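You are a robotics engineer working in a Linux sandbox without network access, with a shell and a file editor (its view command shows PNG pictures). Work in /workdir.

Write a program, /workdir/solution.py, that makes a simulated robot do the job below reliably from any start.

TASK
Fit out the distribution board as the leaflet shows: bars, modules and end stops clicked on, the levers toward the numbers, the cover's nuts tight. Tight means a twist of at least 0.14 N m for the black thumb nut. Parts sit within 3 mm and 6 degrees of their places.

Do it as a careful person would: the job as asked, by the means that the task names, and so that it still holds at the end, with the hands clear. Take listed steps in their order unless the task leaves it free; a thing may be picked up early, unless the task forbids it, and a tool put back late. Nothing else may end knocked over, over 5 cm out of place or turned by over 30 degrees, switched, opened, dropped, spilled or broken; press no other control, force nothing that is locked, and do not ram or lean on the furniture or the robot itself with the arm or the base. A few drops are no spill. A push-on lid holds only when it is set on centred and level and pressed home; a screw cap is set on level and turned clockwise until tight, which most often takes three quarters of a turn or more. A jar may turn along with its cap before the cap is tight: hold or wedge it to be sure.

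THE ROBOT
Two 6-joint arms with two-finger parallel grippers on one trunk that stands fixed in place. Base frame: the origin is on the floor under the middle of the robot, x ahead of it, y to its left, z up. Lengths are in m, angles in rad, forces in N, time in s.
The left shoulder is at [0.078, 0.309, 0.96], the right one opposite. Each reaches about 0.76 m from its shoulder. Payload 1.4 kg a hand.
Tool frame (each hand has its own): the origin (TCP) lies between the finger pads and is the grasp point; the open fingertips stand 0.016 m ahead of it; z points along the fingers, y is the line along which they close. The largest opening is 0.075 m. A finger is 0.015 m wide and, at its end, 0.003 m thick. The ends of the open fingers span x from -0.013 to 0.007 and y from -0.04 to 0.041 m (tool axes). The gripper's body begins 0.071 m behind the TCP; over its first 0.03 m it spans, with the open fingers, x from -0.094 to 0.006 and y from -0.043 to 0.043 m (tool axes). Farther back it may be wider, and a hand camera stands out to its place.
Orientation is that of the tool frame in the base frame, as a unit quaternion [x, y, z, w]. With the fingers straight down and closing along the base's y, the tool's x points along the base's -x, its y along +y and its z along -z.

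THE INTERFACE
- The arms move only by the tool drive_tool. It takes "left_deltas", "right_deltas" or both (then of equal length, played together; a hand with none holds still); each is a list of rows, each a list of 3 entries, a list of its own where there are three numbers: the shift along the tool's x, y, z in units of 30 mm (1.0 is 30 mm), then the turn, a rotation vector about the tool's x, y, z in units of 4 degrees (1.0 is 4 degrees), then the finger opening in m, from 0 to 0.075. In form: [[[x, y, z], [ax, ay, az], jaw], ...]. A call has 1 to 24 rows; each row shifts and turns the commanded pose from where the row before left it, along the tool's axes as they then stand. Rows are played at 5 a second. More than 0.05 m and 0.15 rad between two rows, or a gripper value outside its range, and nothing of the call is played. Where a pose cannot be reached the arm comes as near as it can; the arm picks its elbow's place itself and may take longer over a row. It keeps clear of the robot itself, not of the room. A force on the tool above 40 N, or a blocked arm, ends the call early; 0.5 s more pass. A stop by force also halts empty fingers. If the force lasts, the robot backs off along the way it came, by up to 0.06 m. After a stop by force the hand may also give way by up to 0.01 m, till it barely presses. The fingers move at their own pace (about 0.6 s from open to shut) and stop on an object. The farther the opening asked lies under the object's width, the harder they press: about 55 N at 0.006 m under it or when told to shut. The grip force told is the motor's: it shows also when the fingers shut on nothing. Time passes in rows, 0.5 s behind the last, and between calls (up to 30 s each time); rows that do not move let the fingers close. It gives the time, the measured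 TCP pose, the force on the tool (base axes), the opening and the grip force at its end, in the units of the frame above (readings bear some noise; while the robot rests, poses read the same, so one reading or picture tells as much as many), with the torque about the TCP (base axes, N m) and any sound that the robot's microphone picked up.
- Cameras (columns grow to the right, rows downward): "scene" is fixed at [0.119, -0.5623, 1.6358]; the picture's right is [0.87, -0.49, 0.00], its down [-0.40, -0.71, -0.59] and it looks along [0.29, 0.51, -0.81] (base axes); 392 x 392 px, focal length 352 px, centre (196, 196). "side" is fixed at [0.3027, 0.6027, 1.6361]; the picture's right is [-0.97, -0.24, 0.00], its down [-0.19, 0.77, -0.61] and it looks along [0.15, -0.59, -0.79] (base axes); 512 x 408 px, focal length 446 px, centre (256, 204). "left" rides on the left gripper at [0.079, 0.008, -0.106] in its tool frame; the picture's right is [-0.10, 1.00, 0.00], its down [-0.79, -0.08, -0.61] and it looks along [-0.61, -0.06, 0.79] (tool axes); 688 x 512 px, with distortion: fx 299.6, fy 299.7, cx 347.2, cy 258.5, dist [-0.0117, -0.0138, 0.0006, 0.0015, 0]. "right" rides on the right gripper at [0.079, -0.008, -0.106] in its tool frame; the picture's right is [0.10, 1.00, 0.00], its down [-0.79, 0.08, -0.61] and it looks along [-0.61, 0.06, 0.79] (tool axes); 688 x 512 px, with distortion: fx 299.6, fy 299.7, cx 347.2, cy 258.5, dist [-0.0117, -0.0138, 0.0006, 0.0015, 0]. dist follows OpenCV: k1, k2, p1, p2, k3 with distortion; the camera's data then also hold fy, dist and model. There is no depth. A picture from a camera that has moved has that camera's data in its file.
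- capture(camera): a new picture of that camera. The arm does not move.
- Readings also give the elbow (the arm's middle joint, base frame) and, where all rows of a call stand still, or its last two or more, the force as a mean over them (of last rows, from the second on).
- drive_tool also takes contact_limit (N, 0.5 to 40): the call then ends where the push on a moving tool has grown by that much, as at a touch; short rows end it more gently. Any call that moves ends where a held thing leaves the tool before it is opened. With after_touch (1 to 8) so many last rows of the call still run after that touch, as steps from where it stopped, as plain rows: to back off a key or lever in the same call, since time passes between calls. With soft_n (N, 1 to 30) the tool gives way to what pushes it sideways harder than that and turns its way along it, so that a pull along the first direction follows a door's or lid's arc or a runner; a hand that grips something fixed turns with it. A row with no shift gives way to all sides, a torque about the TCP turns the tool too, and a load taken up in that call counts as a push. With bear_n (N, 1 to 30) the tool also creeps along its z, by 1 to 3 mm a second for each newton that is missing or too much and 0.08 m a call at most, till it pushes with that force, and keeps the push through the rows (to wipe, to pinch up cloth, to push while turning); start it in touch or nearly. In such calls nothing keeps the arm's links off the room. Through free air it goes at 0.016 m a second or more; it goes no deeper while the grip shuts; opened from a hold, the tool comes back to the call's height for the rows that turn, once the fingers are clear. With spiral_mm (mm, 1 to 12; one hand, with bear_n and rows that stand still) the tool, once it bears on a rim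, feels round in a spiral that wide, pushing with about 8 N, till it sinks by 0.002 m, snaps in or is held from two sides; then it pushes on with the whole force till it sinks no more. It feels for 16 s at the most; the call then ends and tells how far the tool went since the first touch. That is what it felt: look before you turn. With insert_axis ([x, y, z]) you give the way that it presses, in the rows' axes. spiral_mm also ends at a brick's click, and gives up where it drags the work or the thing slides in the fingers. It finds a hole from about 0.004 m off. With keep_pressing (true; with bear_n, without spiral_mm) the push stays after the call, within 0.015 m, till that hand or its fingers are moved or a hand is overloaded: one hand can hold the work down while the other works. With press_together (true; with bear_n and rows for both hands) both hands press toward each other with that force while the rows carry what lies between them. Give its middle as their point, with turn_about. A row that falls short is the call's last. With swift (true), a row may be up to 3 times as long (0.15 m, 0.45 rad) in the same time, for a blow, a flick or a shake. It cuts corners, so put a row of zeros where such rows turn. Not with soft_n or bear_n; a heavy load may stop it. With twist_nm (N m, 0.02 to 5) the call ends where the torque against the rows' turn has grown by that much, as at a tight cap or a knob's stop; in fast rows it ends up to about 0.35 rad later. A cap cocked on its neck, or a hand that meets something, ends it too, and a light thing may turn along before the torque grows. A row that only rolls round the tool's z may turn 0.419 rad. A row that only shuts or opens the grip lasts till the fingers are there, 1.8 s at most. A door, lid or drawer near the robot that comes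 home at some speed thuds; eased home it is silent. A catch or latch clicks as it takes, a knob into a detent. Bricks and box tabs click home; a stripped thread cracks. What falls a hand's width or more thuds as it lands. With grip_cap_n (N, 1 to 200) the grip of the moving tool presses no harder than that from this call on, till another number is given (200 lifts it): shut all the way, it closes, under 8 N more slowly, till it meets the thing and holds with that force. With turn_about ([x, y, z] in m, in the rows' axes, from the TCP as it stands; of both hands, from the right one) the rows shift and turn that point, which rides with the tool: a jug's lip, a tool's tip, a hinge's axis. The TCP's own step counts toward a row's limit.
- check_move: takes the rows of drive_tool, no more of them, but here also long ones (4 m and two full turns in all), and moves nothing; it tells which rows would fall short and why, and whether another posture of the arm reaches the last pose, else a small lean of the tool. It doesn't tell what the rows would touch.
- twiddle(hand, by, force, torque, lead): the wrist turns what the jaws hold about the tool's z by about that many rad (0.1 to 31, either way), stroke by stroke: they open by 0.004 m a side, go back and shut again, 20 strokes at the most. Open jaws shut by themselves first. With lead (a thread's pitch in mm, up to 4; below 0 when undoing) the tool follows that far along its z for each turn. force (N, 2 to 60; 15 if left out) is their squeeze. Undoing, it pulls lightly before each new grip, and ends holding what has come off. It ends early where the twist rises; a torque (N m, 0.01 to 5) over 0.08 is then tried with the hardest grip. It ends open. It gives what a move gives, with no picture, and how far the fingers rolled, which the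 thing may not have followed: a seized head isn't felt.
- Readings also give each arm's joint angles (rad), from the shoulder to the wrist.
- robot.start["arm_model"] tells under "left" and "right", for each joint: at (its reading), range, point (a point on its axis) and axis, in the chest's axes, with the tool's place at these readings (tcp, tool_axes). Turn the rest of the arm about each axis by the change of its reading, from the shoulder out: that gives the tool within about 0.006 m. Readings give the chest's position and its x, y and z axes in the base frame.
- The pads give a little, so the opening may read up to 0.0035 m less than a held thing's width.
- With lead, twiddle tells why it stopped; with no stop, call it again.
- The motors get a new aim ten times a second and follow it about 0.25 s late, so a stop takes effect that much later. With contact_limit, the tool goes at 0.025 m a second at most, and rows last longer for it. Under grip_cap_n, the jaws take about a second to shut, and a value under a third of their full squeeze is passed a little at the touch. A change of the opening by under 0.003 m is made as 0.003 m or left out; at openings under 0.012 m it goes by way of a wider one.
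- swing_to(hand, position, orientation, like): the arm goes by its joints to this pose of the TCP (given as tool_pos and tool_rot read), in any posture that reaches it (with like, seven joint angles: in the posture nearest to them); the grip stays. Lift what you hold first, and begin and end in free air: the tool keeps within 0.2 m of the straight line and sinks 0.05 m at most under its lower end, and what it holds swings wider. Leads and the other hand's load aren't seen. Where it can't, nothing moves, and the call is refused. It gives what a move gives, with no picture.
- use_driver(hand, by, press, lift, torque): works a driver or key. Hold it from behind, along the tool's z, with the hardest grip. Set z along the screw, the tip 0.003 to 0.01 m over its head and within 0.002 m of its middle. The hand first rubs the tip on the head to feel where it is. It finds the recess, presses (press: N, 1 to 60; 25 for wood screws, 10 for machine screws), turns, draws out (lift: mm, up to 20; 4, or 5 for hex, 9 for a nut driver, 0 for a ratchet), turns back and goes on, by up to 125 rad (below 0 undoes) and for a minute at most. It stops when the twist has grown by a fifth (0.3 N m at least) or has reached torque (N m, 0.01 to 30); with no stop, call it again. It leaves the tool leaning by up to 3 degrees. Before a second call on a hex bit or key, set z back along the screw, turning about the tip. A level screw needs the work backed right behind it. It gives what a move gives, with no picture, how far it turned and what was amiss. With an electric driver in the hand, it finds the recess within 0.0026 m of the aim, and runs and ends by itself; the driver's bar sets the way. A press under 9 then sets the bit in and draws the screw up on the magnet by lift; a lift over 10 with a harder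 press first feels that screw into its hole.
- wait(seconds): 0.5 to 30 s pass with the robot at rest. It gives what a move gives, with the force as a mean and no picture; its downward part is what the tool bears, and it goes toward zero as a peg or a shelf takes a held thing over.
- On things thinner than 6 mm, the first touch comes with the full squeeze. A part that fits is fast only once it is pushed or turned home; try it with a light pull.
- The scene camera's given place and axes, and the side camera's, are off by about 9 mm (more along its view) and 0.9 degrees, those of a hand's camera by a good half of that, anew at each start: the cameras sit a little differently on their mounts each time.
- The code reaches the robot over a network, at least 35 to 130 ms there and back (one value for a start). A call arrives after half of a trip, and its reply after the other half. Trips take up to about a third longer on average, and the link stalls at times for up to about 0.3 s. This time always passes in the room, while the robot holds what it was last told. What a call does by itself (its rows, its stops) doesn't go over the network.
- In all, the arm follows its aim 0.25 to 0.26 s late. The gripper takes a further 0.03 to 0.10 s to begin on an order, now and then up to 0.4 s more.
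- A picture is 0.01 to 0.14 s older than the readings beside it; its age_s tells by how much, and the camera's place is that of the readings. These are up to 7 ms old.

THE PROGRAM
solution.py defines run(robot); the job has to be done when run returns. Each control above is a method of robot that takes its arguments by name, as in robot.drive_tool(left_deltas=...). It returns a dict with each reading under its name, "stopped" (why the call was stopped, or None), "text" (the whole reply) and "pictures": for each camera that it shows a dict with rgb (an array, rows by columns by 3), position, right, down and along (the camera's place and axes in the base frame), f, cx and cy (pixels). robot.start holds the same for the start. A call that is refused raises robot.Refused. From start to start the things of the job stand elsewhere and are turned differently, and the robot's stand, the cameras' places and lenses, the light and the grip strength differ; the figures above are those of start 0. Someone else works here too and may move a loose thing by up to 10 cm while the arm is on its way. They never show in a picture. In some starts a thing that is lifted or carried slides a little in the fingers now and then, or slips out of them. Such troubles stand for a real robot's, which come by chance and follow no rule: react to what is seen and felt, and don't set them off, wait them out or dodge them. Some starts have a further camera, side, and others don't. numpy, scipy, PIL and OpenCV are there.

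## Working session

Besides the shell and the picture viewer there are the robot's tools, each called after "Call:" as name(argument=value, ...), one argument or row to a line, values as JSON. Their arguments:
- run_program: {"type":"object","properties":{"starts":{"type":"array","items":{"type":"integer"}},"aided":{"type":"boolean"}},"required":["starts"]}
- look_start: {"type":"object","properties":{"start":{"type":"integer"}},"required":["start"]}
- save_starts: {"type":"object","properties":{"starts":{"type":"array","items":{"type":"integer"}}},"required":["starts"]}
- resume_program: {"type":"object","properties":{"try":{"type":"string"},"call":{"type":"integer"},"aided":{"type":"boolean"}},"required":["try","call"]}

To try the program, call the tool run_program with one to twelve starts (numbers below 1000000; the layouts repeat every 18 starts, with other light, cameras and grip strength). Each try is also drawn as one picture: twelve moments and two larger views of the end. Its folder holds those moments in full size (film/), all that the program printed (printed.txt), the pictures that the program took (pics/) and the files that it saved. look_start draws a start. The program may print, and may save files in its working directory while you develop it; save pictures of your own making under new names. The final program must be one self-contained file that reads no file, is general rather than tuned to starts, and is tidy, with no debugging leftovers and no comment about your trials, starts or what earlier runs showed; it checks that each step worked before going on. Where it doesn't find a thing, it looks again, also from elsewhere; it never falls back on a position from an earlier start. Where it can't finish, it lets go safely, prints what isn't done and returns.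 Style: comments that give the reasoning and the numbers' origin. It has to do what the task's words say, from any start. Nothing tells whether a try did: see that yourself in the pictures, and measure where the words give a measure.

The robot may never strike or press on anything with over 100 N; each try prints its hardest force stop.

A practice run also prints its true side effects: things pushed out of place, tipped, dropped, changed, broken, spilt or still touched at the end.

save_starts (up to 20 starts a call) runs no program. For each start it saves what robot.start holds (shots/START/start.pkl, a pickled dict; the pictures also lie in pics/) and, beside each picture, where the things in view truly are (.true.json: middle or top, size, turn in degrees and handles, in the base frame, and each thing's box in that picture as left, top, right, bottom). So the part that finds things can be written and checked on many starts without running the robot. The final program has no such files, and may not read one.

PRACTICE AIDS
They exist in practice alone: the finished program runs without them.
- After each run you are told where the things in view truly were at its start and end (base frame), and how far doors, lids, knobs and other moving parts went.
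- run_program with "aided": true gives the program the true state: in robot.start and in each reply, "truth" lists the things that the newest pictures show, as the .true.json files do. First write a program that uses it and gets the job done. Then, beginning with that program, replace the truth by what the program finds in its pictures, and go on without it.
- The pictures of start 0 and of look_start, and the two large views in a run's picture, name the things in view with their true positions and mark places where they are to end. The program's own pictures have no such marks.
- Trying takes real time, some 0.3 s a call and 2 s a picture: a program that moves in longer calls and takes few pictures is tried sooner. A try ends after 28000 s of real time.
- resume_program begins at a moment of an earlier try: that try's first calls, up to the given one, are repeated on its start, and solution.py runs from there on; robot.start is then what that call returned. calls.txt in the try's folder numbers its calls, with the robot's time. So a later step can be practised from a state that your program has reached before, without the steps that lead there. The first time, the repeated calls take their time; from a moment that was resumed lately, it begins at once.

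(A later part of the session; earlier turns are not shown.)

```bash
cd /workdir && cat src/o_job.py src/m_seats.py src/j_routes.py src/k_grasps.py
```

```text
# ---------------------------------------------------------------------------
# The job
# ---------------------------------------------------------------------------
# Joint angles, the same for both arms, from which the hands' cameras see the whole table from several sides.
SURVEY = np.array([(0.06, 0.34, 1.5, 1.37, 1.42, 0.03), (0.18, 0.58, 1.33, 1.1, 2.0, -1.75), (0.55, 0.41, 1.66, 0.84, 2.26, -1.88),
                   (0.38, 0.45, 1.45, 1.25, 1.6, 0.6), (0.08, 0.72, 1.19, 1.26, 0.9, 1.82), (-0.31, 0.68, 1.44, 0.73, 0.97, 1.93)])
MOST_TROUBLES, MOST_ACTIONS = 14, 60  # for one part


def move_both(scene, q):
    play({arm: [q, q] for arm in scene.arms})


def calibrate_cameras(scene):
    for q in SURVEY:
        move_both(scene, q)
        shots = []
        for jaw in (WIDE_OPEN, 0.04, 0.012):
            for arm in scene.arms:
                arm.jaw = jaw
            play({arm: [q] * 3 for arm in scene.arms})
            shots.append([(arm.picture(), arm.width) for arm in scene.arms])
        with contextlib.suppress(Trouble):
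            for arm, own in zip(scene.arms, zip(*shots)):
                calibrate_camera(arm, own)
            return
    raise Trouble("the hands' cameras do not show the fingers")


def survey(scene, vary=0.0):
    """Look over the whole table and find every loose thing. With `vary` (rad) it looks from other places."""
    views = []
    # The first two joints vary only outward and upward, which keeps the hands off each other and off the parts.
    for q in SURVEY + vary * (np.random.default_rng().uniform(-1, 1, SURVEY.shape) - (1, 1, 0, 0, 0, 0)):
        move_both(scene, q)
        views.append([scene.view(arm) for arm in scene.arms])
    move_both(scene, HOME)
    views = [view for k in (0, 3, 4, 2, 5, 1) for view in views[k]]  # those that show the base best come first
    first = not scene.fixtures
    if first:
        scene.calibrate(views)
    for view in views:
        scene.anchor(view)
    if first:
        scene.find_fixtures(views)
    scene.find_things(views, tumbled=not first)
    scene.surveyed = True
    if DEBUG: print('SURVEY', *['%s %s %s%.2f' % (t.kind.name, t.middle(), '' if t.flat else 'PROPPED ', t.score) for t in scene.things if not t.fitted], 'missing %s' % [k for k in KINDS if scene.missing(KINDS[k])], sep='\n  ')


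def choose(scene, kind, seat):
    """The loose thing of a kind for a seat: the one in hand, else the leftmost for a seat on the left."""
    loose = [thing for thing in scene.things if thing.kind is kind and not thing.fitted]
    side = 1 if seat[1, 3] > scene.base.T[1, 3] else -1
    return max(loose, key=lambda thing: side * thing.middle()[1] + any(arm.held is thing for arm in scene.arms), default=None)


def advance(scene, thing, seat, doubt, park=False, away_from=None):
    """Do the next step that brings a thing nearer to its seat or, to park it, to a free place. Gives that step's verb."""
    if DEBUG: save_state('a%d' % scene.arms[0].robot.n, scene, scene.arms[0].robot)
    planner = Planner(scene, thing, doubt, away_from=away_from)
    steps, cost = planner.plan(seat, park)
    if not steps and not np.isfinite(planner.starts()[0]).any():
        step = planner.drag()
        blocker = not step and not park and blocker_of(scene, thing)
        if blocker:
            put_aside(scene, blocker, doubt, thing)
            return "clear"
        steps = [step or planner.drag(0)]
    elif not steps:
        steps = [planner.way_down()]
    if not any(steps):
        raise Trouble("there is no way to bring the %s to its seat" % thing.kind.name)
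    if DEBUG: print('PLAN', thing.kind.name, show_steps(steps), '%.1f' % cost, 't=%.0f call %d cpu %.0f' % (scene.arms[0].robot.t, scene.arms[0].robot.n, time.process_time()))
    step = steps[0]
    try:
        ACTIONS[step.verb](scene, thing, *steps)
    except Trouble:
        if not any(arm.has_lost() for arm in scene.arms):  # a slip comes by chance; anything else may happen again
            scene.letdowns.append((step.arm, step.T @ step.grasp))
        raise
    return step.verb


def put_aside(scene, thing, doubt, away_from=None):
    seat = seat_of(scene, dict(SEATS)[thing.kind.name])
    for _ in range(6):
        if advance(scene, thing, seat, doubt, True, away_from).endswith("down") and thing.flat:
            return
    raise Trouble("the %s cannot be put aside" % thing.kind.name)


def in_the_way(scene, wanted):
    """A thing other than the wanted one that is in a hand or lies in the base; or None."""
    held = [arm.held for arm in scene.arms if arm.held]
    strays = [thing for thing in scene.things if not thing.fitted and thing.shape is not COVER and overlap(thing, scene.base) > 0.5]
    return next((thing for thing in held or strays if thing is not wanted), None)


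def recover(scene):
    """After a trouble: forget what has been dropped and get the hands clear."""
    for arm in scene.arms:
        if arm.has_lost():
            scene.forget(arm.held)
            arm.held = None
    for arm in scene.arms:
        with contextlib.suppress(Trouble):
            if height_of(arm.bodies()) < 0.08:
                rise(scene, arm)


def start_over(scene, wanted, wholly):
    """Perhaps things are not as believed: lay down what is held and forget what is doubtful, or all that is loose."""
    for arm in scene.arms:
        with contextlib.suppress(Trouble):
            if step := arm.held and Planner(scene, arm.held).way_down():
                lay_down(scene, arm.held, step)
    recover(scene)
    if not any(arm.held for arm in scene.arms):
        for thing in [thing for thing in scene.things if not thing.fitted]:
            if wholly or thing is wanted or not thing.flat:
                scene.forget(thing)


def install(scene, kind, seat):
    """Bring one part to its seat, whatever happens on the way. Gives whether it is there."""
    thing, troubles, surveys, scene.letdowns = None, 0, 0, []
    for _ in range(MOST_ACTIONS):
        try:
            thing, doubt = thing if thing and thing.fitted else choose(scene, kind, seat), min(0.3 * troubles, 1.0)
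            stray = in_the_way(scene, thing)
            if thing and thing.fitted:
                if thing.shape is NUT:
                    tighten(scene, thing, doubt)
                return True
            if not (thing and scene.surveyed or any(arm.held for arm in scene.arms)):
                for arm in scene.arms:
                    go_home(scene, arm)
                survey(scene, min(0.08 * surveys, 0.16))
                surveys += 1
            elif stray:
                put_aside(scene, stray, doubt)
            else:
                advance(scene, thing, seat, doubt)
        except (Trouble, ValueError, cv2.error) as trouble:  # the last two: a picture or a plan that makes no sense
            if DEBUG and not isinstance(trouble, Trouble): __import__('traceback').print_exc(file=sys.stdout)
            print("%s: %s" % (kind.name, trouble))
            troubles += 1
            recover(scene)
            if troubles % 3 == 0:
                start_over(scene, thing, troubles == 9)
        if troubles > MOST_TROUBLES or surveys > 5 + troubles:
            break
    return False


def begin(scene):
    """Get to know the cameras, the arms and the table. Gives whether that worked."""
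    for attempt in range(4):
        try:
            calibrate_cameras(scene)
            survey(scene, min(0.08 * attempt, 0.16))
            return True
        except Trouble as trouble:
            print("looking round: %s" % trouble)
    return False


def leave(scene):
    """Put down whatever is still in a hand, and take the hands away."""
    for arm in scene.arms:
        for doubt in (0.0, 0.5, 1.0):
            try:
                if arm.held:
                    put_aside(scene, arm.held, doubt)
                go_home(scene, arm)
            except Trouble as trouble:
                print("leaving: %s" % trouble)
                recover(scene)
        if arm.held:  # no set-down could be planned: lower it until it touches
            with contextlib.suppress(Trouble):
                arm.follow(arm.line(shifted(arm.tool(), -(height_of(arm.bodies()) + 3 * MM) * Z), 8 * MM), False, contact_limit=12)
                let_go(arm, JAW_ROOM)
                rise(scene, arm)


def run(robot):
    scene, to_do = Scene(robot), list(SEATS)
    if begin(scene):
        while to_do and install(scene, KINDS[to_do[0][0]], seat_of(scene, to_do[0][1])):
            to_do.pop(0)
    leave(scene)
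    print("Not done: %s." % ", ".join(name for name, _ in to_do) if to_do else "The board is fitted out and closed.")


# The leaflet's steps in their order: what goes where (mm, in the board's frame).
SEATS = ([("blue bar", (61, 62, 14)), ("green bar", (61, -62, 14)), ("cable entry", (-78, 60, FLOOR)), ("cable entry", (-78, -60, FLOOR)),
          ("main switch", (0, 90, FOOT)), ("leakage breaker", (0, 54, FOOT))]
         + [(band + " breaker", (0, 27 - 18 * k, FOOT)) for k, band in enumerate(BANDS[2:])]
         + [("blank module", (0, -99, FOOT)), ("end stop", (0, 113, FOOT)), ("end stop", (0, -113, FOOT)),
            ("busbar", (-36.5, -27, FOOT + 46 - 7.4)), ("cover", (0, 0, POST_TOP - 40)),
            ("thumb nut", (0, STUD_Y, POST_TOP + 3 + THREAD)), ("thumb nut", (0, -STUD_Y, POST_TOP + 3 + THREAD))])


def seat_of(scene, place):
    return scene.base.T @ pose(np.array(place) * MM)


# ---------------------------------------------------------------------------
# Getting from one pose to another without touching anything
# ---------------------------------------------------------------------------
def height_of(bodies):
    """How far the lowest corner of some bodies is above the table."""
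    return min((body.shape.corners @ body.T[2, :3]).min() + body.T[2, 3] for body in bodies) - TABLE_Z


def gap(bodies, obstacles, enough=0.03):
    return min(height_of(bodies), clearance(bodies, obstacles, enough))


def raised(arm, T, rise):
    """The pose so much higher. Where the arm is too short or too cramped for that, the hand leans as it rises."""
    pads, height = apply(T, PAD), height_of(arm.bodies(T)) + rise
    axis = unit(cross(pads - shoulder(arm.side), Z))
    for lean in (0, 3, -3, 6, -6, 10, -10, 15, -15, 22, -22):
        leant = twisted(T, np.concatenate([rise * Z, axis * lean * DEG]), pads)
        leant = shifted(leant, max(0.0, height - height_of(arm.bodies(leant))) * Z)
        if arm.calibration.motors(arm.side, leant)[1] > 0.06:
            return leant
    raise Trouble("the %s arm cannot rise there" % arm.name)


def above(arm, T, obstacles, clear=0.014):
    """The nearest pose over T in which hand and load are clear of everything."""
    rises = np.arange(0.02, 0.13, 0.01)
    return raised(arm, T, next((rise for rise in rises if gap(arm.bodies(shifted(T, rise * Z), arm.jaw), obstacles) > clear), 0.13))


def swing(arm, a, b):
    """Joint angles on the way from a to b, a row apart, beginning and ending gently."""
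    stack = forward(arm.side, a + np.outer(np.linspace(0, 1, 9), b - a))
    steps = np.array([twist_between(p, q) for p, q in zip(stack, stack[1:])])
    rows = 8 * max(np.linalg.norm(steps[:, :3], axis=1).max() / ROW_SHIFT, np.linalg.norm(steps[:, 3:], axis=1).max() / ROW_TURN)
    pace = np.concatenate([[0.5], np.ones(max(0, math.ceil(rows - 0.9))), [0.5]])
    return list(a + np.outer(np.cumsum(pace) / pace.sum(), b - a))


def route(arm, goal, obstacles, margin=0.012):
    """Joint angles for a way to the pose: up, across and down. It crosses higher than the tallest part (76 mm), so
    that a thing which somebody has moved is not hit either."""
    start, jaw = arm.tool(), max(arm.width, arm.jaw)
    least = min(gap(arm.bodies(T, jaw), obstacles, margin) for T in (start, goal)) - 2 * MM

    def free(path, growth):
        """The gap may be as small as at the two ends, but has to grow with the distance from them."""
        for T in (arm.calibration.tool(arm.side, q) for a, b in zip(path, path[1:]) for q in ((a + b) / 2, b)):
            away = min(norm(T[:3, 3] - end[:3, 3]) for end in (start, goal))
            if gap(arm.bodies(T, jaw), obstacles, margin) < min(margin, least + growth * away):
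                return False
        return True

    path = swing(arm, arm.q, arm.motors(goal))
    if len(path) <= 2 and free([arm.q] + path, 0):
        return path
    rng = np.random.default_rng(0)
    # If need be, the hand first backs off along its fingers, swings by a detour, or passes closer to things.
    for growth, detour, back, height in itertools.product((0.2, 0), (0, 0.15, 0.15, 0.3, 0.3, 0.45), (0, 0.04), (0.09, 0.12, 0.16, 0.21)):
        with contextlib.suppress(Trouble):
            ends = start @ pose(-back * Z), goal
            over = [raised(arm, T, height - low) if (low := height_of(arm.bodies(T))) < height else T for T in ends]
            up = [arm.q] + arm.line(ends[0], 0.02) * (back > 0) + arm.line(over[0], 0.02, ends[0]) * (over[0] is not ends[0])
            down = [arm.motors(over[1])] + arm.line(goal, 0.02, over[1]) * (over[1] is not goal)
            a, b = up[-1], down[0]
            via = np.clip((a + b) / 2 + detour * rng.normal(size=6) * (1, 1, 1, 1, 0.5, 0), LOWEST + 0.3, HIGHEST - 0.3)
            across = swing(arm, a, via) + swing(arm, via, b) if detour else swing(arm, a, b)
            if free([a] + across, growth) and free(up, 0) and free(down, 0):
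                return up[1:] + across + down[1:]
    raise Trouble("no free way for the %s arm" % arm.name)


# ---------------------------------------------------------------------------
# Ways to hold each kind of thing
# ---------------------------------------------------------------------------
def grips_of(kind, from_below):
    """Pairs of faces to grip: the axis across them, their distance, and where the pads may go, with a cost (mm)."""
    half = kind.shape.high[1] / MM
    if is_module(kind.shape):  # by its nose, by a shoulder, or by its flanks
        offsets = (-3, 0, 3) if half < 10 else (-9, 0, 9)
        return [(X, 45, [((0, y, 58), abs(y) * 0.01) for y in offsets]),
                (Z, 46, [((x, y, 23), 0.3) for x in (-36, 36) for y in offsets[::2]]),
                (Y, 2 * half, [((x, 0, z), 0.2) for x, z in ((0, 55), (-28, 33), (28, 33))])]
    if kind.shape is STOP:
        return [(X, 48, [((0, y, z), y * y * 0.01) for y in (-5, -3, 0, 3, 5) for z in (22, 30)]),
                (Z, 35, [((0, y, 22.5), 0.2 + y * y * 0.01) for y in (-5, -3, 3, 5)]), (Y, 10, [((0, 0, 28), 0.1)])]
    if kind.shape is ENTRY:
        return [(X, 14, [((0, y, 14), abs(y) * 0.02) for y in (-7, 0, 7)]),
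                (Y, 32, [((x, 0, 14), 0.3 + abs(x) * 0.02) for x in (-3, 0, 3)]), (Z, 22, [((x, 0, 11), 0.3) for x in (-3, 3)])]
    if kind.shape is NUT:
        places = [((0, 0, 10), 0.0), ((0, 0, 5) if from_below else (0, 0, 11.5), 0.1)]
        return [(rz(a * DEG) @ X, 22, places) for a in range(0, 180, 15)]
    if kind.shape is BUSBAR:
        return [(X, 6, [((0, y, 18), abs(y) * 0.01) for y in (-40, 0, 40)]),
                (Y, 17.6, [((x, y, z), 0.4 + abs(y) * 0.01) for x in (-5, 5) for y in (-40, 0, 40) for z in (19.5, 21.5)]),
                (Z, 20.4, [((x, y, 10.2), 0.4) for x in (-5, 5) for y in (-40, -35, 0, 35, 40)]),
                (Z, 12.4, [((x, y, 6.2), 0.5) for x in (-5, 5) for y in (-58, -22, -18, 18, 22, 58)])]
    if kind.shape is COVER:
        return [(X, 6.2, [((x, y, z), abs(y) * 0.02 + (z - 53) * 0.05) for x in (-56.3, 56.3) for y in (-15, 0, 15) for z in (53, 56)])]
    return [(X, 12, [((0, y, z), abs(y) * 0.01 + (z - 11) * 0.03) for y in (-24, -12, 0, 12, 24) for z in (11, 14)]),
            (Z, 22, [((x, y, 11), 0.1) for x in (-3, 3) for y in (-30, 0, 30)])]


class Grasps:
    """All grasps of a kind, as poses of the tool in the thing's frame: the hand swivels about the jaws' axis."""

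    known = {}

    def __init__(self, kind, from_below):
        found, thing = [], [Body(kind.shape, np.eye(4))]
        for axis, width, places in grips_of(kind, from_below):
            first = -Z if abs(axis[2]) < 0.5 else -Y
            for angle in np.arange(-170, 181, 10) * DEG:
                along = rot(axis * angle) @ first
                for place, cost in places if along[2] < 0.5 or from_below else ():
                    for y in (axis, -axis):
                        T = pose(np.array(place) * MM, frame(y, along)) @ pose(-PAD)
                        if clearance(hand_at(1, T, (width + 5) * MM), thing, 3 * MM) > 1.5 * MM:
                            found.append((T, width * MM, cost))
        self.T, self.width, self.cost = map(np.array, zip(*found))

    @classmethod
    def of(cls, kind, from_below):
        key = tuple(kind.shape.high[:2]) + (is_module(kind.shape), from_below)
        if key not in cls.known:
            cls.known[key] = cls(kind, from_below)
        return cls.known[key]
```

```bash
cd /workdir && cat src/l_plan.py
```

```text
# ---------------------------------------------------------------------------
# Planning a thing's way to its seat. A thing may lie on its side, or where
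# only one arm reaches, so it may have to be set down or handed over on the way.
# ---------------------------------------------------------------------------
JAW_ROOM = 12 * MM  # how much wider than the thing the jaws are when they come and go
TIGHT_ROOM = 5 * MM  # the same in the board and wherever else there is little space
AMPLE_ROOM = 20 * MM  # and where there is plenty: far out, the hand comes down up to 5 mm off
SET_DOWN_COST, HAND_OVER_COST = 1.0, 1.2
MOST_DROP = 5 * MM
MEETING = np.array([0.38, 0.0, TABLE_Z + 0.2])  # where the hands meet: high enough to clear the board with either

# One move of a plan: what to do with which arm, the thing's pose then, the tool's pose in the thing's frame,
# the thing's width between the jaws, how much wider these are when open, and how they lean until they shut.
Step = namedtuple("Step", "verb arm T grasp width room lean")


def hand_spheres(tools, widths):
    """A few balls (centres, radii) round each of a stack of hands, for a quick test of two hands against each other."""
    finger = np.array([(0, 3, 10, 5), (-7, 4, -3, 11), (-12, 6, -20, 17), (-20, 10, -40, 24)])
    body = [(x, y, -75, 36) for x in (-20, -70) for y in (-20, 20)] + [(-44, 0, -130, 45), (-44, 0, -185, 50), (85, 0, -120, 38)]
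    balls = np.vstack([finger, finger * (1, -1, 1, 1), body]) * MM
    centres = balls[:, :3] + widths[:, None, None] / 2 * np.outer([1] * 4 + [-1] * 4 + [0] * len(body), Y)
    return np.einsum("nij,nkj->nki", tools[:, :3, :3], centres) + tools[:, None, :3, 3], balls[:, 3]


def lacking_height(hand):
    """How much higher a hand has to be for its fingertips and its body to stay above the table."""
    return max(0.0, 0.8 * MM - height_of(hand), 4 * MM - height_of(hand[2:]))


def leaning(angle):
    """A turn of the tool about its pads, toward one of the fingers."""
    return pose(PAD, rx(angle)) @ pose(-PAD)


class Planner:
    """Shortest chains over holds (an arm with a grasp). Reach is tested for all at once, room only where it matters."""

    def __init__(self, scene, thing, doubt=0.0, without=(), away_from=None):
        self.scene, self.thing, self.arms, self.away_from = scene, thing, scene.arms, away_from
        self.obstacles = [other for other in scene.others(thing) if other not in without]
        self.holder = next((arm for arm in self.arms if arm.held is thing), None)
        grasps = Grasps.of(thing.kind, not self.holder and bool(thing.T[2, 2] < -0.5))
        self.G, self.width, cost = grasps.T, grasps.width, grasps.cost
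        if self.holder:
            self.G, self.width = np.vstack([self.G, [inv(self.holder.grip)]]), np.append(self.width, self.holder.holding)
            cost = np.append(cost, 0.0)
        self.count = len(self.G)
        # After a failure some noise in the costs makes the next plan differ from the last.
        self.cost = np.tile(cost, 2) + doubt * np.random.default_rng().random(2 * self.count)
        if self.holder:
            self.cost[[self.count - 1, -1]] = np.inf

    def arm(self, hold):
        return self.arms[hold // self.count]

    def hand(self, hold, T, room=0.0, back=0.0):
        g = hold % self.count
        return hand_at(self.arm(hold).side, T @ self.G[g] @ pose(-back * Z), min(self.width[g] + room, WIDE_OPEN))

    def reach(self, T, care, way_out, chosen=None, lean=0.0):
        """The cost of each hold with the thing at each of a stack of poses. The hand has to get away by `way_out`
        too: straight up, or if that is negative back along its fingers. A tilted hand and a nearly straight elbow
        make for less exact work, which counts by `care`."""
        chosen = np.arange(self.count) if chosen is None else chosen
        tools = T[None] @ (self.G[chosen, None] @ leaning(lean))
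        away = tools.copy()
        away[..., :3, 3] += way_out * (Z if way_out > 0 else tools[..., :3, 2])
        costs = np.full((2, self.count, len(T)), np.inf, np.float32)
        for cost, arm in zip(costs, self.arms):
            room = np.minimum(*(arm.calibration.rough_motors(arm.side, poses_)[1] for poses_ in (tools, away)))
            tilt = np.arccos(np.clip(-tools[..., 2, 2], -1, 1))
            cost[chosen] = np.where(room > 0.1, care * tilt ** 2 + (4 + 14 * care) * np.maximum(0, 0.45 - room) ** 2, np.inf)
            for failed in (T for other, T in self.scene.letdowns if other is arm):
                cost[chosen] += 0.7 * np.exp(-np.square((tools - failed)[..., :3, :] * (2, 2, 2, 50)).sum((-2, -1)))
            if way_out < 0:  # each wrist stays on its own side, and above the things on the table
                wrist = tools[..., :3, 3] + tools[..., :3, :3] @ WRIST
                cost[chosen] += np.where((arm.side * (wrist[..., 1] - MEETING[1]) > 0.06) & (wrist[..., 2] > MEETING[2]), 0, np.inf)
        return costs.reshape(2 * self.count, len(T))

    def crowding(self, hold, hand, least):
        """A cost for the hand's nearness to other things; infinite under the least gap."""
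        if lacking_height(hand) or gap(links_at(self.arm(hold).side, hand[2].T), self.obstacles, 6 * MM) < 5 * MM:
            return np.inf
        free = clearance(hand, self.obstacles, 10 * MM)
        return np.inf if free < least else 0.5 * (1 - free / (10 * MM)) ** 2

    def passage(self, hold, tool, room, least):
        """The crowding of a hand that shuts or opens. Its broad fingers would pinch a thing that stands behind the one meant."""
        side, width = self.arm(hold).side, self.width[hold % self.count]
        cost = self.crowding(hold, hand_at(side, tool, width + room), least)
        return cost if cost == np.inf else max(cost, self.crowding(hold, hand_at(side, tool, width - 2 * MM), min(least, 2 * MM)))

    def access(self, hold, T, lean=0.0):
        """A cost for getting the open jaws round the thing, and how much room they can have."""
        g, side = hold % self.count, self.arm(hold).side
        tool, itself = T @ self.G[g] @ leaning(lean), [Body(self.thing.shape, T)]
        ways = [(JAW_ROOM, 2 if self.thing.flat else 0.8, 0.1 + abs(lean)), (TIGHT_ROOM, 0.8, 0.6 + abs(lean))]
        if self.thing.flat:  # jaws that lean leave less of a gap as seen from above, so they need the room most
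            ways.insert(0, (AMPLE_ROOM, 2 if lean else 7, 0.0))
        # The arm is soft, so a fingertip that meets the base's floor some millimetres early just rests there.
        for rise, (room, least, extra) in itertools.product((0,) if self.thing.flat else (1, 3), ways):
            higher = shifted(tool, rise * MM * Z)
            if not lean or clearance(hand_at(side, higher, self.width[g] + room), itself, 2 * MM) > min(least, 2) * MM / 2:
                cost = self.passage(hold, higher, room, least * MM)
                if cost < np.inf:
                    # A finger that comes down close by a module's nose may land on it.
                    cost += 1 - clearance(hand_at(side, tool, self.width[g] + AMPLE_ROOM), itself, 5 * MM) / (5 * MM)
                    return cost + extra + 0.4 * rise + 3 * self.hidden(hold, shifted(tool, 0.025 * Z), T) ** 2, room
        return np.inf, 0.0

    def hidden(self, hold, tool, T):
        """The share of the thing that others hide from the hand's camera."""
        camera, points = (tool @ self.arm(hold).mount)[:3, 3], self.thing.shape.points
        rays = apply(T, points[::max(1, len(points) // 20)]) - camera
        reach = np.linalg.norm(rays, axis=1)
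        near = [other for other in self.obstacles if norm(other.middle() - camera) < other.shape.radius + reach.max()]
        return np.mean(cast(near, camera, rays / reach[:, None], TABLE)[0] < reach - 5 * MM)

    def starts(self):
        """The cost of taking the thing from where it lies with each hold, and the manner: the lean and the jaws' room.

        The cover lies beyond the reach of an upright hand, but its thin rib lines up with leaning jaws as they shut.
        A thing that is propped up does not need jaws that slant just as it does, either.
        """
        if self.holder:
            return np.where(np.arange(2 * self.count) == (self.arms.index(self.holder) + 1) * self.count - 1, 0.0, np.inf), None
        thing = self.thing
        most = 35 if thing.shape is COVER else 0 if thing.flat else 10
        leans = np.arange(-most, most + 1, 5) * DEG
        cost = self.cost[:, None] + np.hstack([self.reach(thing.T[None], 0.3, 0.04, lean=lean) + abs(lean) for lean in leans])
        room = np.zeros(cost.shape)
        for hold, k in zip(*np.nonzero(np.isfinite(cost))):
            extra, room[hold, k] = self.access(hold, thing.T, leans[k])
            cost[hold, k] += extra
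        return cost.min(1), [(leans[k], room[hold, k]) for hold, k in enumerate(cost.argmin(1))]

    def finishes(self, seat):
        """The cost of fitting the thing with each hold, and which of its like poses that is for.

        The bars' holders are so far off that a bar may have to lean a little until it is pressed on.
        """
        leans = (0, 4, -4, 8, -8) if is_bar(self.thing) else (0,)
        targets = np.array([seat @ turn @ pose(R=ry(lean * DEG)) for turn in self.thing.kind.same for lean in leans])
        cost = self.reach(targets, 1.2, 0.04) + np.tile(np.square(leans) / 25, len(self.thing.kind.same))
        if self.thing.shape is NUT:  # there has to be room to turn it
            cost += np.max([self.reach(targets @ pose(R=rz(angle * DEG)), 1.2, 0.01) for angle in (-30, 30)], 0)
        cost[cost > cost.min(1, keepdims=True) + 1] = np.inf
        for hold, k in zip(*np.nonzero(np.isfinite(cost))):
            # The jaws' pads give by a millimetre, so a finger that laps onto a neighbour's face would catch on it.
            least = (0.3 if hold % self.count == self.count - 1 and self.holder else 1.5) * MM
            cost[hold, k] += self.crowding(hold, self.hand(hold, targets[k], -2 * MM), least) / 2
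            if np.isfinite(cost[hold, k]):
                cost[hold, k] += self.crowding(hold, self.hand(hold, targets[k], TIGHT_ROOM), least - 1 * MM) / 2
        return cost.min(1), targets[cost.argmin(1)]

    def free_places(self):
        """Spots on the bare table that suit the left arm, the right arm or both, each with its distance to the nearest
        thing or to the table's edge."""
        scene = self.scene
        low, high = scene.table_low + 0.04, np.minimum(scene.table_high - 0.04, (0.2, 0.5))
        spots = np.mgrid[low[0]:high[0]:0.015, low[1]:high[1]:0.015].reshape(2, -1).T
        edge = np.minimum(spots - scene.table_low, scene.table_high - spots).min(1)
        spots = apply(scene.base.T, np.column_stack([spots, np.zeros(len(spots))]))
        outlines = [footprint(body) for body in self.obstacles]
        free = np.array([min(-cv2.pointPolygonTest(outline, (x, y), True) for outline in outlines) for x, y, _ in spots])
        free = np.minimum(free, 0.8 * edge)
        left, right = (np.linalg.norm((spots - shoulder(side))[:, :2], axis=1) for side in (1, -1))
        usable, places = (free > 0.025) & (np.minimum(left, right) < 0.56), []
        if self.away_from:
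            usable &= np.linalg.norm(spots - self.away_from.middle(), axis=1) > 0.22
        for distance in (np.maximum(left, right), left, right) * 8:
            if usable.any():
                k = np.where(usable, np.minimum(free, 0.07) - 0.4 * np.maximum(0, distance - 0.42), -1).argmax()
                places.append((spots[k], free[k]))
                usable &= np.linalg.norm(spots - spots[k], axis=1) > 0.04
        return places

    def set_downs(self):
        """Poses on the table, the cost of each hold at each, and how far the thing would drop because the fingertips
        meet the table first. Such a hold cannot take it up again."""
        kind, places, targets = self.thing.kind, self.free_places(), [None]
        costs, drops = [np.full((2 * self.count, 1), np.inf, np.float32)], [np.zeros((2 * self.count, 1), np.float32)]
        yaws = turns(2, np.arange(0, 360, 30) * DEG)
        for rest in kind.rests[kind.shape is BUSBAR:]:  # the busbar cannot stand on its pins
            drop = np.float32([lacking_height(self.hand(g, shifted(rest, TABLE_Z * Z), JAW_ROOM)) for g in range(self.count)])
            above, drop = np.nonzero(drop < MOST_DROP)[0], np.tile(drop, 2)[:, None]
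            for spot, free in places if len(above) else ():
                stack = poses(spot, yaws) @ rest
                stack = stack[[clearance([Body(kind.shape, T)], self.obstacles, 0.012) >= 0.012 for T in stack]]
                targets += list(stack)
                costs.append(self.reach(stack, 0.3, 0.04, above) + np.float32(3 * max(0, 0.07 - free)) + drop / MOST_DROP)
                drops.append(drop.repeat(len(stack), 1))
        return targets, np.hstack(costs), np.hstack(drops)

    def hand_overs(self):
        """For each pair of a left and a right grasp, the cost of holding the thing with both, and its pose then."""
        targets = poses(MEETING, Rotation.random(400, random_state=0).as_matrix()) @ pose(-self.thing.shape.middle)
        left, right = np.split(np.hstack([self.reach(part, 0.1, -0.04) for part in np.split(targets, 8)]), 2)
        centres, radii = hand_spheres(self.G, self.width + JAW_ROOM / 2)
        costs, best = np.full((self.count, self.count), np.inf, np.float32), np.zeros((self.count, self.count), int)
        for g in range(self.count):
            free = (cdist(centres[g], centres.reshape(-1, 3)).reshape(len(radii), self.count, -1) - radii).min(2)
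            free = (free - radii[:, None]).min(0)
            both = left[g] + right[free > 0]
            costs[g, free > 0] = both.min(1) + 0.3 * np.maximum(0, 1 - free[free > 0] / 0.015)
            best[g, free > 0] = both.argmin(1)
        return costs, best, targets

    def hands_fit(self, a, b):
        """Whether each of two hands can come and go along its fingers while the other holds the thing."""
        here = np.eye(4)
        return all(clearance(self.hand(moving, here, JAW_ROOM, back), self.hand(still, here), 5 * MM) > 4 * MM
                   and clearance(self.hand(moving, here, JAW_ROOM, back), [Body(self.thing.shape, here)], 3 * MM) > 2 * MM
                   for moving, still in ((a, b), (b, a)) for back in (0, 0.015, 0.035))

    def step(self, verb, hold, T, lean=0.0, room=JAW_ROOM):
        return Step(verb, self.arm(hold), T, self.G[hold % self.count], self.width[hold % self.count], room, lean)

    def plan(self, seat, park=False):
        """The cheapest steps to the seat and their cost. To park the thing, they begin by setting it down."""
        (start, manners), n = self.starts(), self.count
        finish, seats = self.finishes(seat)
        if not (np.isfinite(start).any() and np.isfinite(finish).any()):
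            return [], np.inf
        first = [] if self.holder else ["pick"]
        hold = (start + finish).argmin()
        if start[hold] + finish[hold] < start.min() + finish.min() + SET_DOWN_COST and not park:
            return [self.step(verb, hold, self.thing.T, *manners[hold]) for verb in first] + [self.step("fit", hold, seats[hold])], (start + finish)[hold]
        places, on_table, drops = self.set_downs()
        pairs, best, meetings = self.hand_overs()
        checked = set()
        for _ in range(600):
            # Costs after 0, 1, 2 and 3 changes of hold, with the way each was reached.
            levels, ways = [start], []
            for level in range(3):
                have = np.nonzero(np.isfinite(levels[-1]))[0]
                if not len(have) or (level == 2 and np.isfinite(levels[2] + finish).any()):
                    break
                put = levels[-1][have, None] + on_table[have]
                taken = np.where(drops > 0, np.float32(np.inf), on_table) + put.min(0) + np.float32(SET_DOWN_COST)
                given = np.vstack([pairs + levels[-1][n:], pairs.T + levels[-1][:n]]) + np.float32(HAND_OVER_COST)
                if park and level == 0:
                    given[:] = np.inf
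                place, giver = taken.argmin(1), given.argmin(1) + n * (np.arange(2 * n) < n)
                by_table = taken.min(1) <= given.min(1)
                ways.append((np.where(by_table, have[put.argmin(0)][place], giver), np.where(by_table, place, -1)))
                levels.append(np.minimum(taken.min(1), given.min(1)) + self.cost)
            totals = np.array(levels) + finish
            totals[:int(park)] = np.inf
            level, hold = np.unravel_index(totals.argmin(), totals.shape)
            total, steps, sound = totals[level, hold], [self.step("fit", hold, seats[hold])], True
            if not np.isfinite(total):
                break
            for before, place in ways[:level][::-1]:
                before, place = before[hold], place[hold]
                if place >= 0:
                    steps = [self.step("set down", before, places[place]), self.step("pick", hold, places[place])] + steps
                    for key in {(before, place), (hold, place)} - checked:
                        checked.add(key)
                        tool = shifted(places[place], 1.01 * drops[key] * Z) @ self.G[key[0] % n]
                        extra = self.passage(key[0], tool, JAW_ROOM, 5 * MM)
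                        on_table[key] += extra
                        sound &= extra < 0.05
                else:
                    pair = min(before, hold), max(before, hold) - n
                    steps = [self.step("offer", before, meetings[best[pair]]), self.step("take", hold, meetings[best[pair]])] + steps
                    if not self.hands_fit(before, hold):
                        pairs[pair], sound = np.inf, False
                hold = before
            if sound:
                return [self.step(verb, hold, self.thing.T, *manners[hold]) for verb in first] + steps, total
        return [], np.inf

    def way_down(self):
        """Where no chain leads on: a step that takes the thing anyhow, or lays it on a free spot just as it hangs from
        an upright hand, so that it may fall over; or None."""
        arm = self.holder
        if not arm:
            start, manners = self.starts()
            return self.step("pick", start.argmin(), self.thing.T, *manners[start.argmin()]) if start.min() < np.inf else None
        for (spot, _), yaw in itertools.product(self.free_places(), np.arange(0, 360, 30) * DEG):
            tool = pose(spot, rz(yaw) @ DOWN)
            tool = shifted(tool, (1 * MM - height_of(arm.bodies(tool))) * Z)
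            if (arm.calibration.motors(arm.side, shifted(tool, 0.04 * Z))[1] > 0.15
                    and clearance(arm.bodies(tool, arm.holding + JAW_ROOM), self.obstacles) > 0.01):
                return Step("lay down", arm, tool @ arm.grip, inv(arm.grip), arm.holding, JAW_ROOM, 0.0)
        return None

    def slides(self):
        """Level shifts along which the thing meets nothing and stays on the table."""
        thing, scene, shifts = self.thing, self.scene, []
        lifted = Body(thing.shape, shifted(thing.T, (not thing.flat) * 2 * MM * Z))
        least = min(5 * MM, clearance([lifted], self.obstacles) - 0.5 * MM)
        for angle in np.arange(0, 360, 15) * DEG + heading(scene.base.T):
            for length in (0.01, *np.arange(0.02, 0.22, 0.02)):
                moved = Body(thing.shape, shifted(lifted.T, length * rz(angle) @ X))
                inside = [(apply(inv(scene.base.T), body.middle())[:2] - scene.table_low).min() for body in (thing, moved)]
                if clearance([moved], self.obstacles) < least or inside[1] < min(inside[0], 0.04):
                    break
                shifts.append(length * rz(angle) @ X)
        return shifts

    def finger_presses(self, arm, out):
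        """Poses of the shut hand with a fingertip on the thing's top, the best first. Rolled on its side, the hand
        can tilt farthest and so reach farthest, but beyond 45 degrees it is the finger's smooth back that touches."""
        thing, found = self.thing, []
        top = thing.middle() + Z * (1 - cast([thing], thing.middle() + Z, -Z[None], TABLE)[0][0])
        ring = [7 * MM * rz(a) @ X - 1 * MM * Z for a in np.arange(6)]
        points = [top] + [top - d * out for d in np.arange(1, 6) * 8 * MM if thing.shape.depth(apply(inv(thing.T), top - d * out + ring)).max() < 0]
        tips = np.vstack([apply(finger.T, finger.shape.corners) for finger in fingers_at(FINGERS, np.eye(4), 0)])
        tips = tips[tips[:, 2] > 0.016]
        for swerve, tilt, roll in itertools.product(range(-30, 31, 15), range(0, 71, 5), range(-90, 91, 45)):
            R = rz(math.atan2(out[1], out[0]) + swerve * DEG) @ ry(-tilt * DEG) @ rz(math.pi + roll * DEG) @ DOWN
            lowest = tips[tips @ R[2] < (tips @ R[2]).min() + 0.1 * MM].mean(0)
            for point in points:
                T = pose(point - R @ lowest, R)
                room = arm.calibration.rough_motors(arm.side, T)[1]
                if room > 0.1:
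                    found.append((0.3 * (tilt * DEG) ** 2 + (tilt > 45) + 4 * max(0, 0.45 - room) ** 2 + 10 * norm(point - top), T))
        return [T for _, T in sorted(found, key=lambda entry: entry[0])]

    def drag(self, steady=0.6):
        """A step that draws the thing, with a fingertip pressed on its top, to where a hand can take it, or failing
        that a good way nearer; or None. Lest it tip, its foot has to reach `steady` times its height ahead."""
        thing = self.thing
        arm = min(self.arms, key=lambda arm: norm(thing.middle() - shoulder(arm.side)))
        out = (thing.middle() - shoulder(arm.side)) * (1, 1, 0)
        height, foot = apply(thing.T, thing.shape.corners)[:, 2].max() - TABLE_Z, footprint(thing)
        shifts = [shift for shift in (self.slides() if height < 0.04 else [])
                  if cv2.pointPolygonTest(foot, (thing.middle() + steady * height * unit(shift))[:2].tolist(), False) > 0]
        above = [g for g in range(self.count) if not lacking_height(self.hand(g, thing.T, JAW_ROOM))]
        if not (shifts and above):
            return None

        def free(T):
            hand = hand_at(arm.side, T, 0) + links_at(arm.side, T)
            return (arm.calibration.rough_motors(arm.side, T)[1] > 0.1 and gap(hand[2:], self.obstacles, 7 * MM) > 6 * MM
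                    and clearance(hand[:2], self.obstacles, 4 * MM) > 3 * MM)

        presses = list(itertools.islice(filter(free, self.finger_presses(arm, unit(out))), 40))
        ends = np.array([shifted(thing.T, shift) for shift in shifts])
        picks = self.cost[:, None] + self.reach(ends, 0.3, 0.04, np.array(above))
        options = []
        for shift, end, cost in zip(shifts, ends, picks.T):
            holds = [hold for hold in np.argsort(cost)[:10 if thing.flat else 60] if np.isfinite(cost[hold])]
            worth = min((cost[hold] + self.access(hold, end)[0] for hold in holds), default=np.inf)
            if worth < np.inf or norm(out + shift) < norm(out) - 0.03 and norm(out) > 0.56:
                options.append((min(worth, 10 * norm(out + shift)) + 3 * norm(shift), shift, end))
        for _, shift, end in sorted(options, key=lambda entry: entry[0]):
            for T in presses:
                if all(free(shifted(T, share * shift)) for share in np.arange(1, 0, -0.02 / norm(shift))):
                    return Step("drag", arm, end, inv(thing.T) @ T, 0.0, 0.0, 0.0)
        return None


def blocker_of(scene, thing):
    """The loose thing that most keeps the hands from another, which they can neither take nor drag; or None."""
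    side = 1 if thing.middle()[1] > 0 else -1
    way = thing.middle() + 0.07 * unit((shoulder(side) - thing.middle()) * (1, 1, 0))
    near = [other for other in scene.things if other is not thing and not other.fitted and other.shape is not COVER
            and norm(other.middle() - way) < 0.17]
    near.sort(key=lambda other: norm(other.middle() - way))
    for without in [[other] for other in near] + [near[:count] for count in range(2, len(near) + 1)]:
        planner = Planner(scene, thing, without=without)
        if np.isfinite(planner.starts()[0]).any() or planner.drag():
            return min(without, key=lambda other: norm(other.middle() - shoulder(side)))
    return None
```

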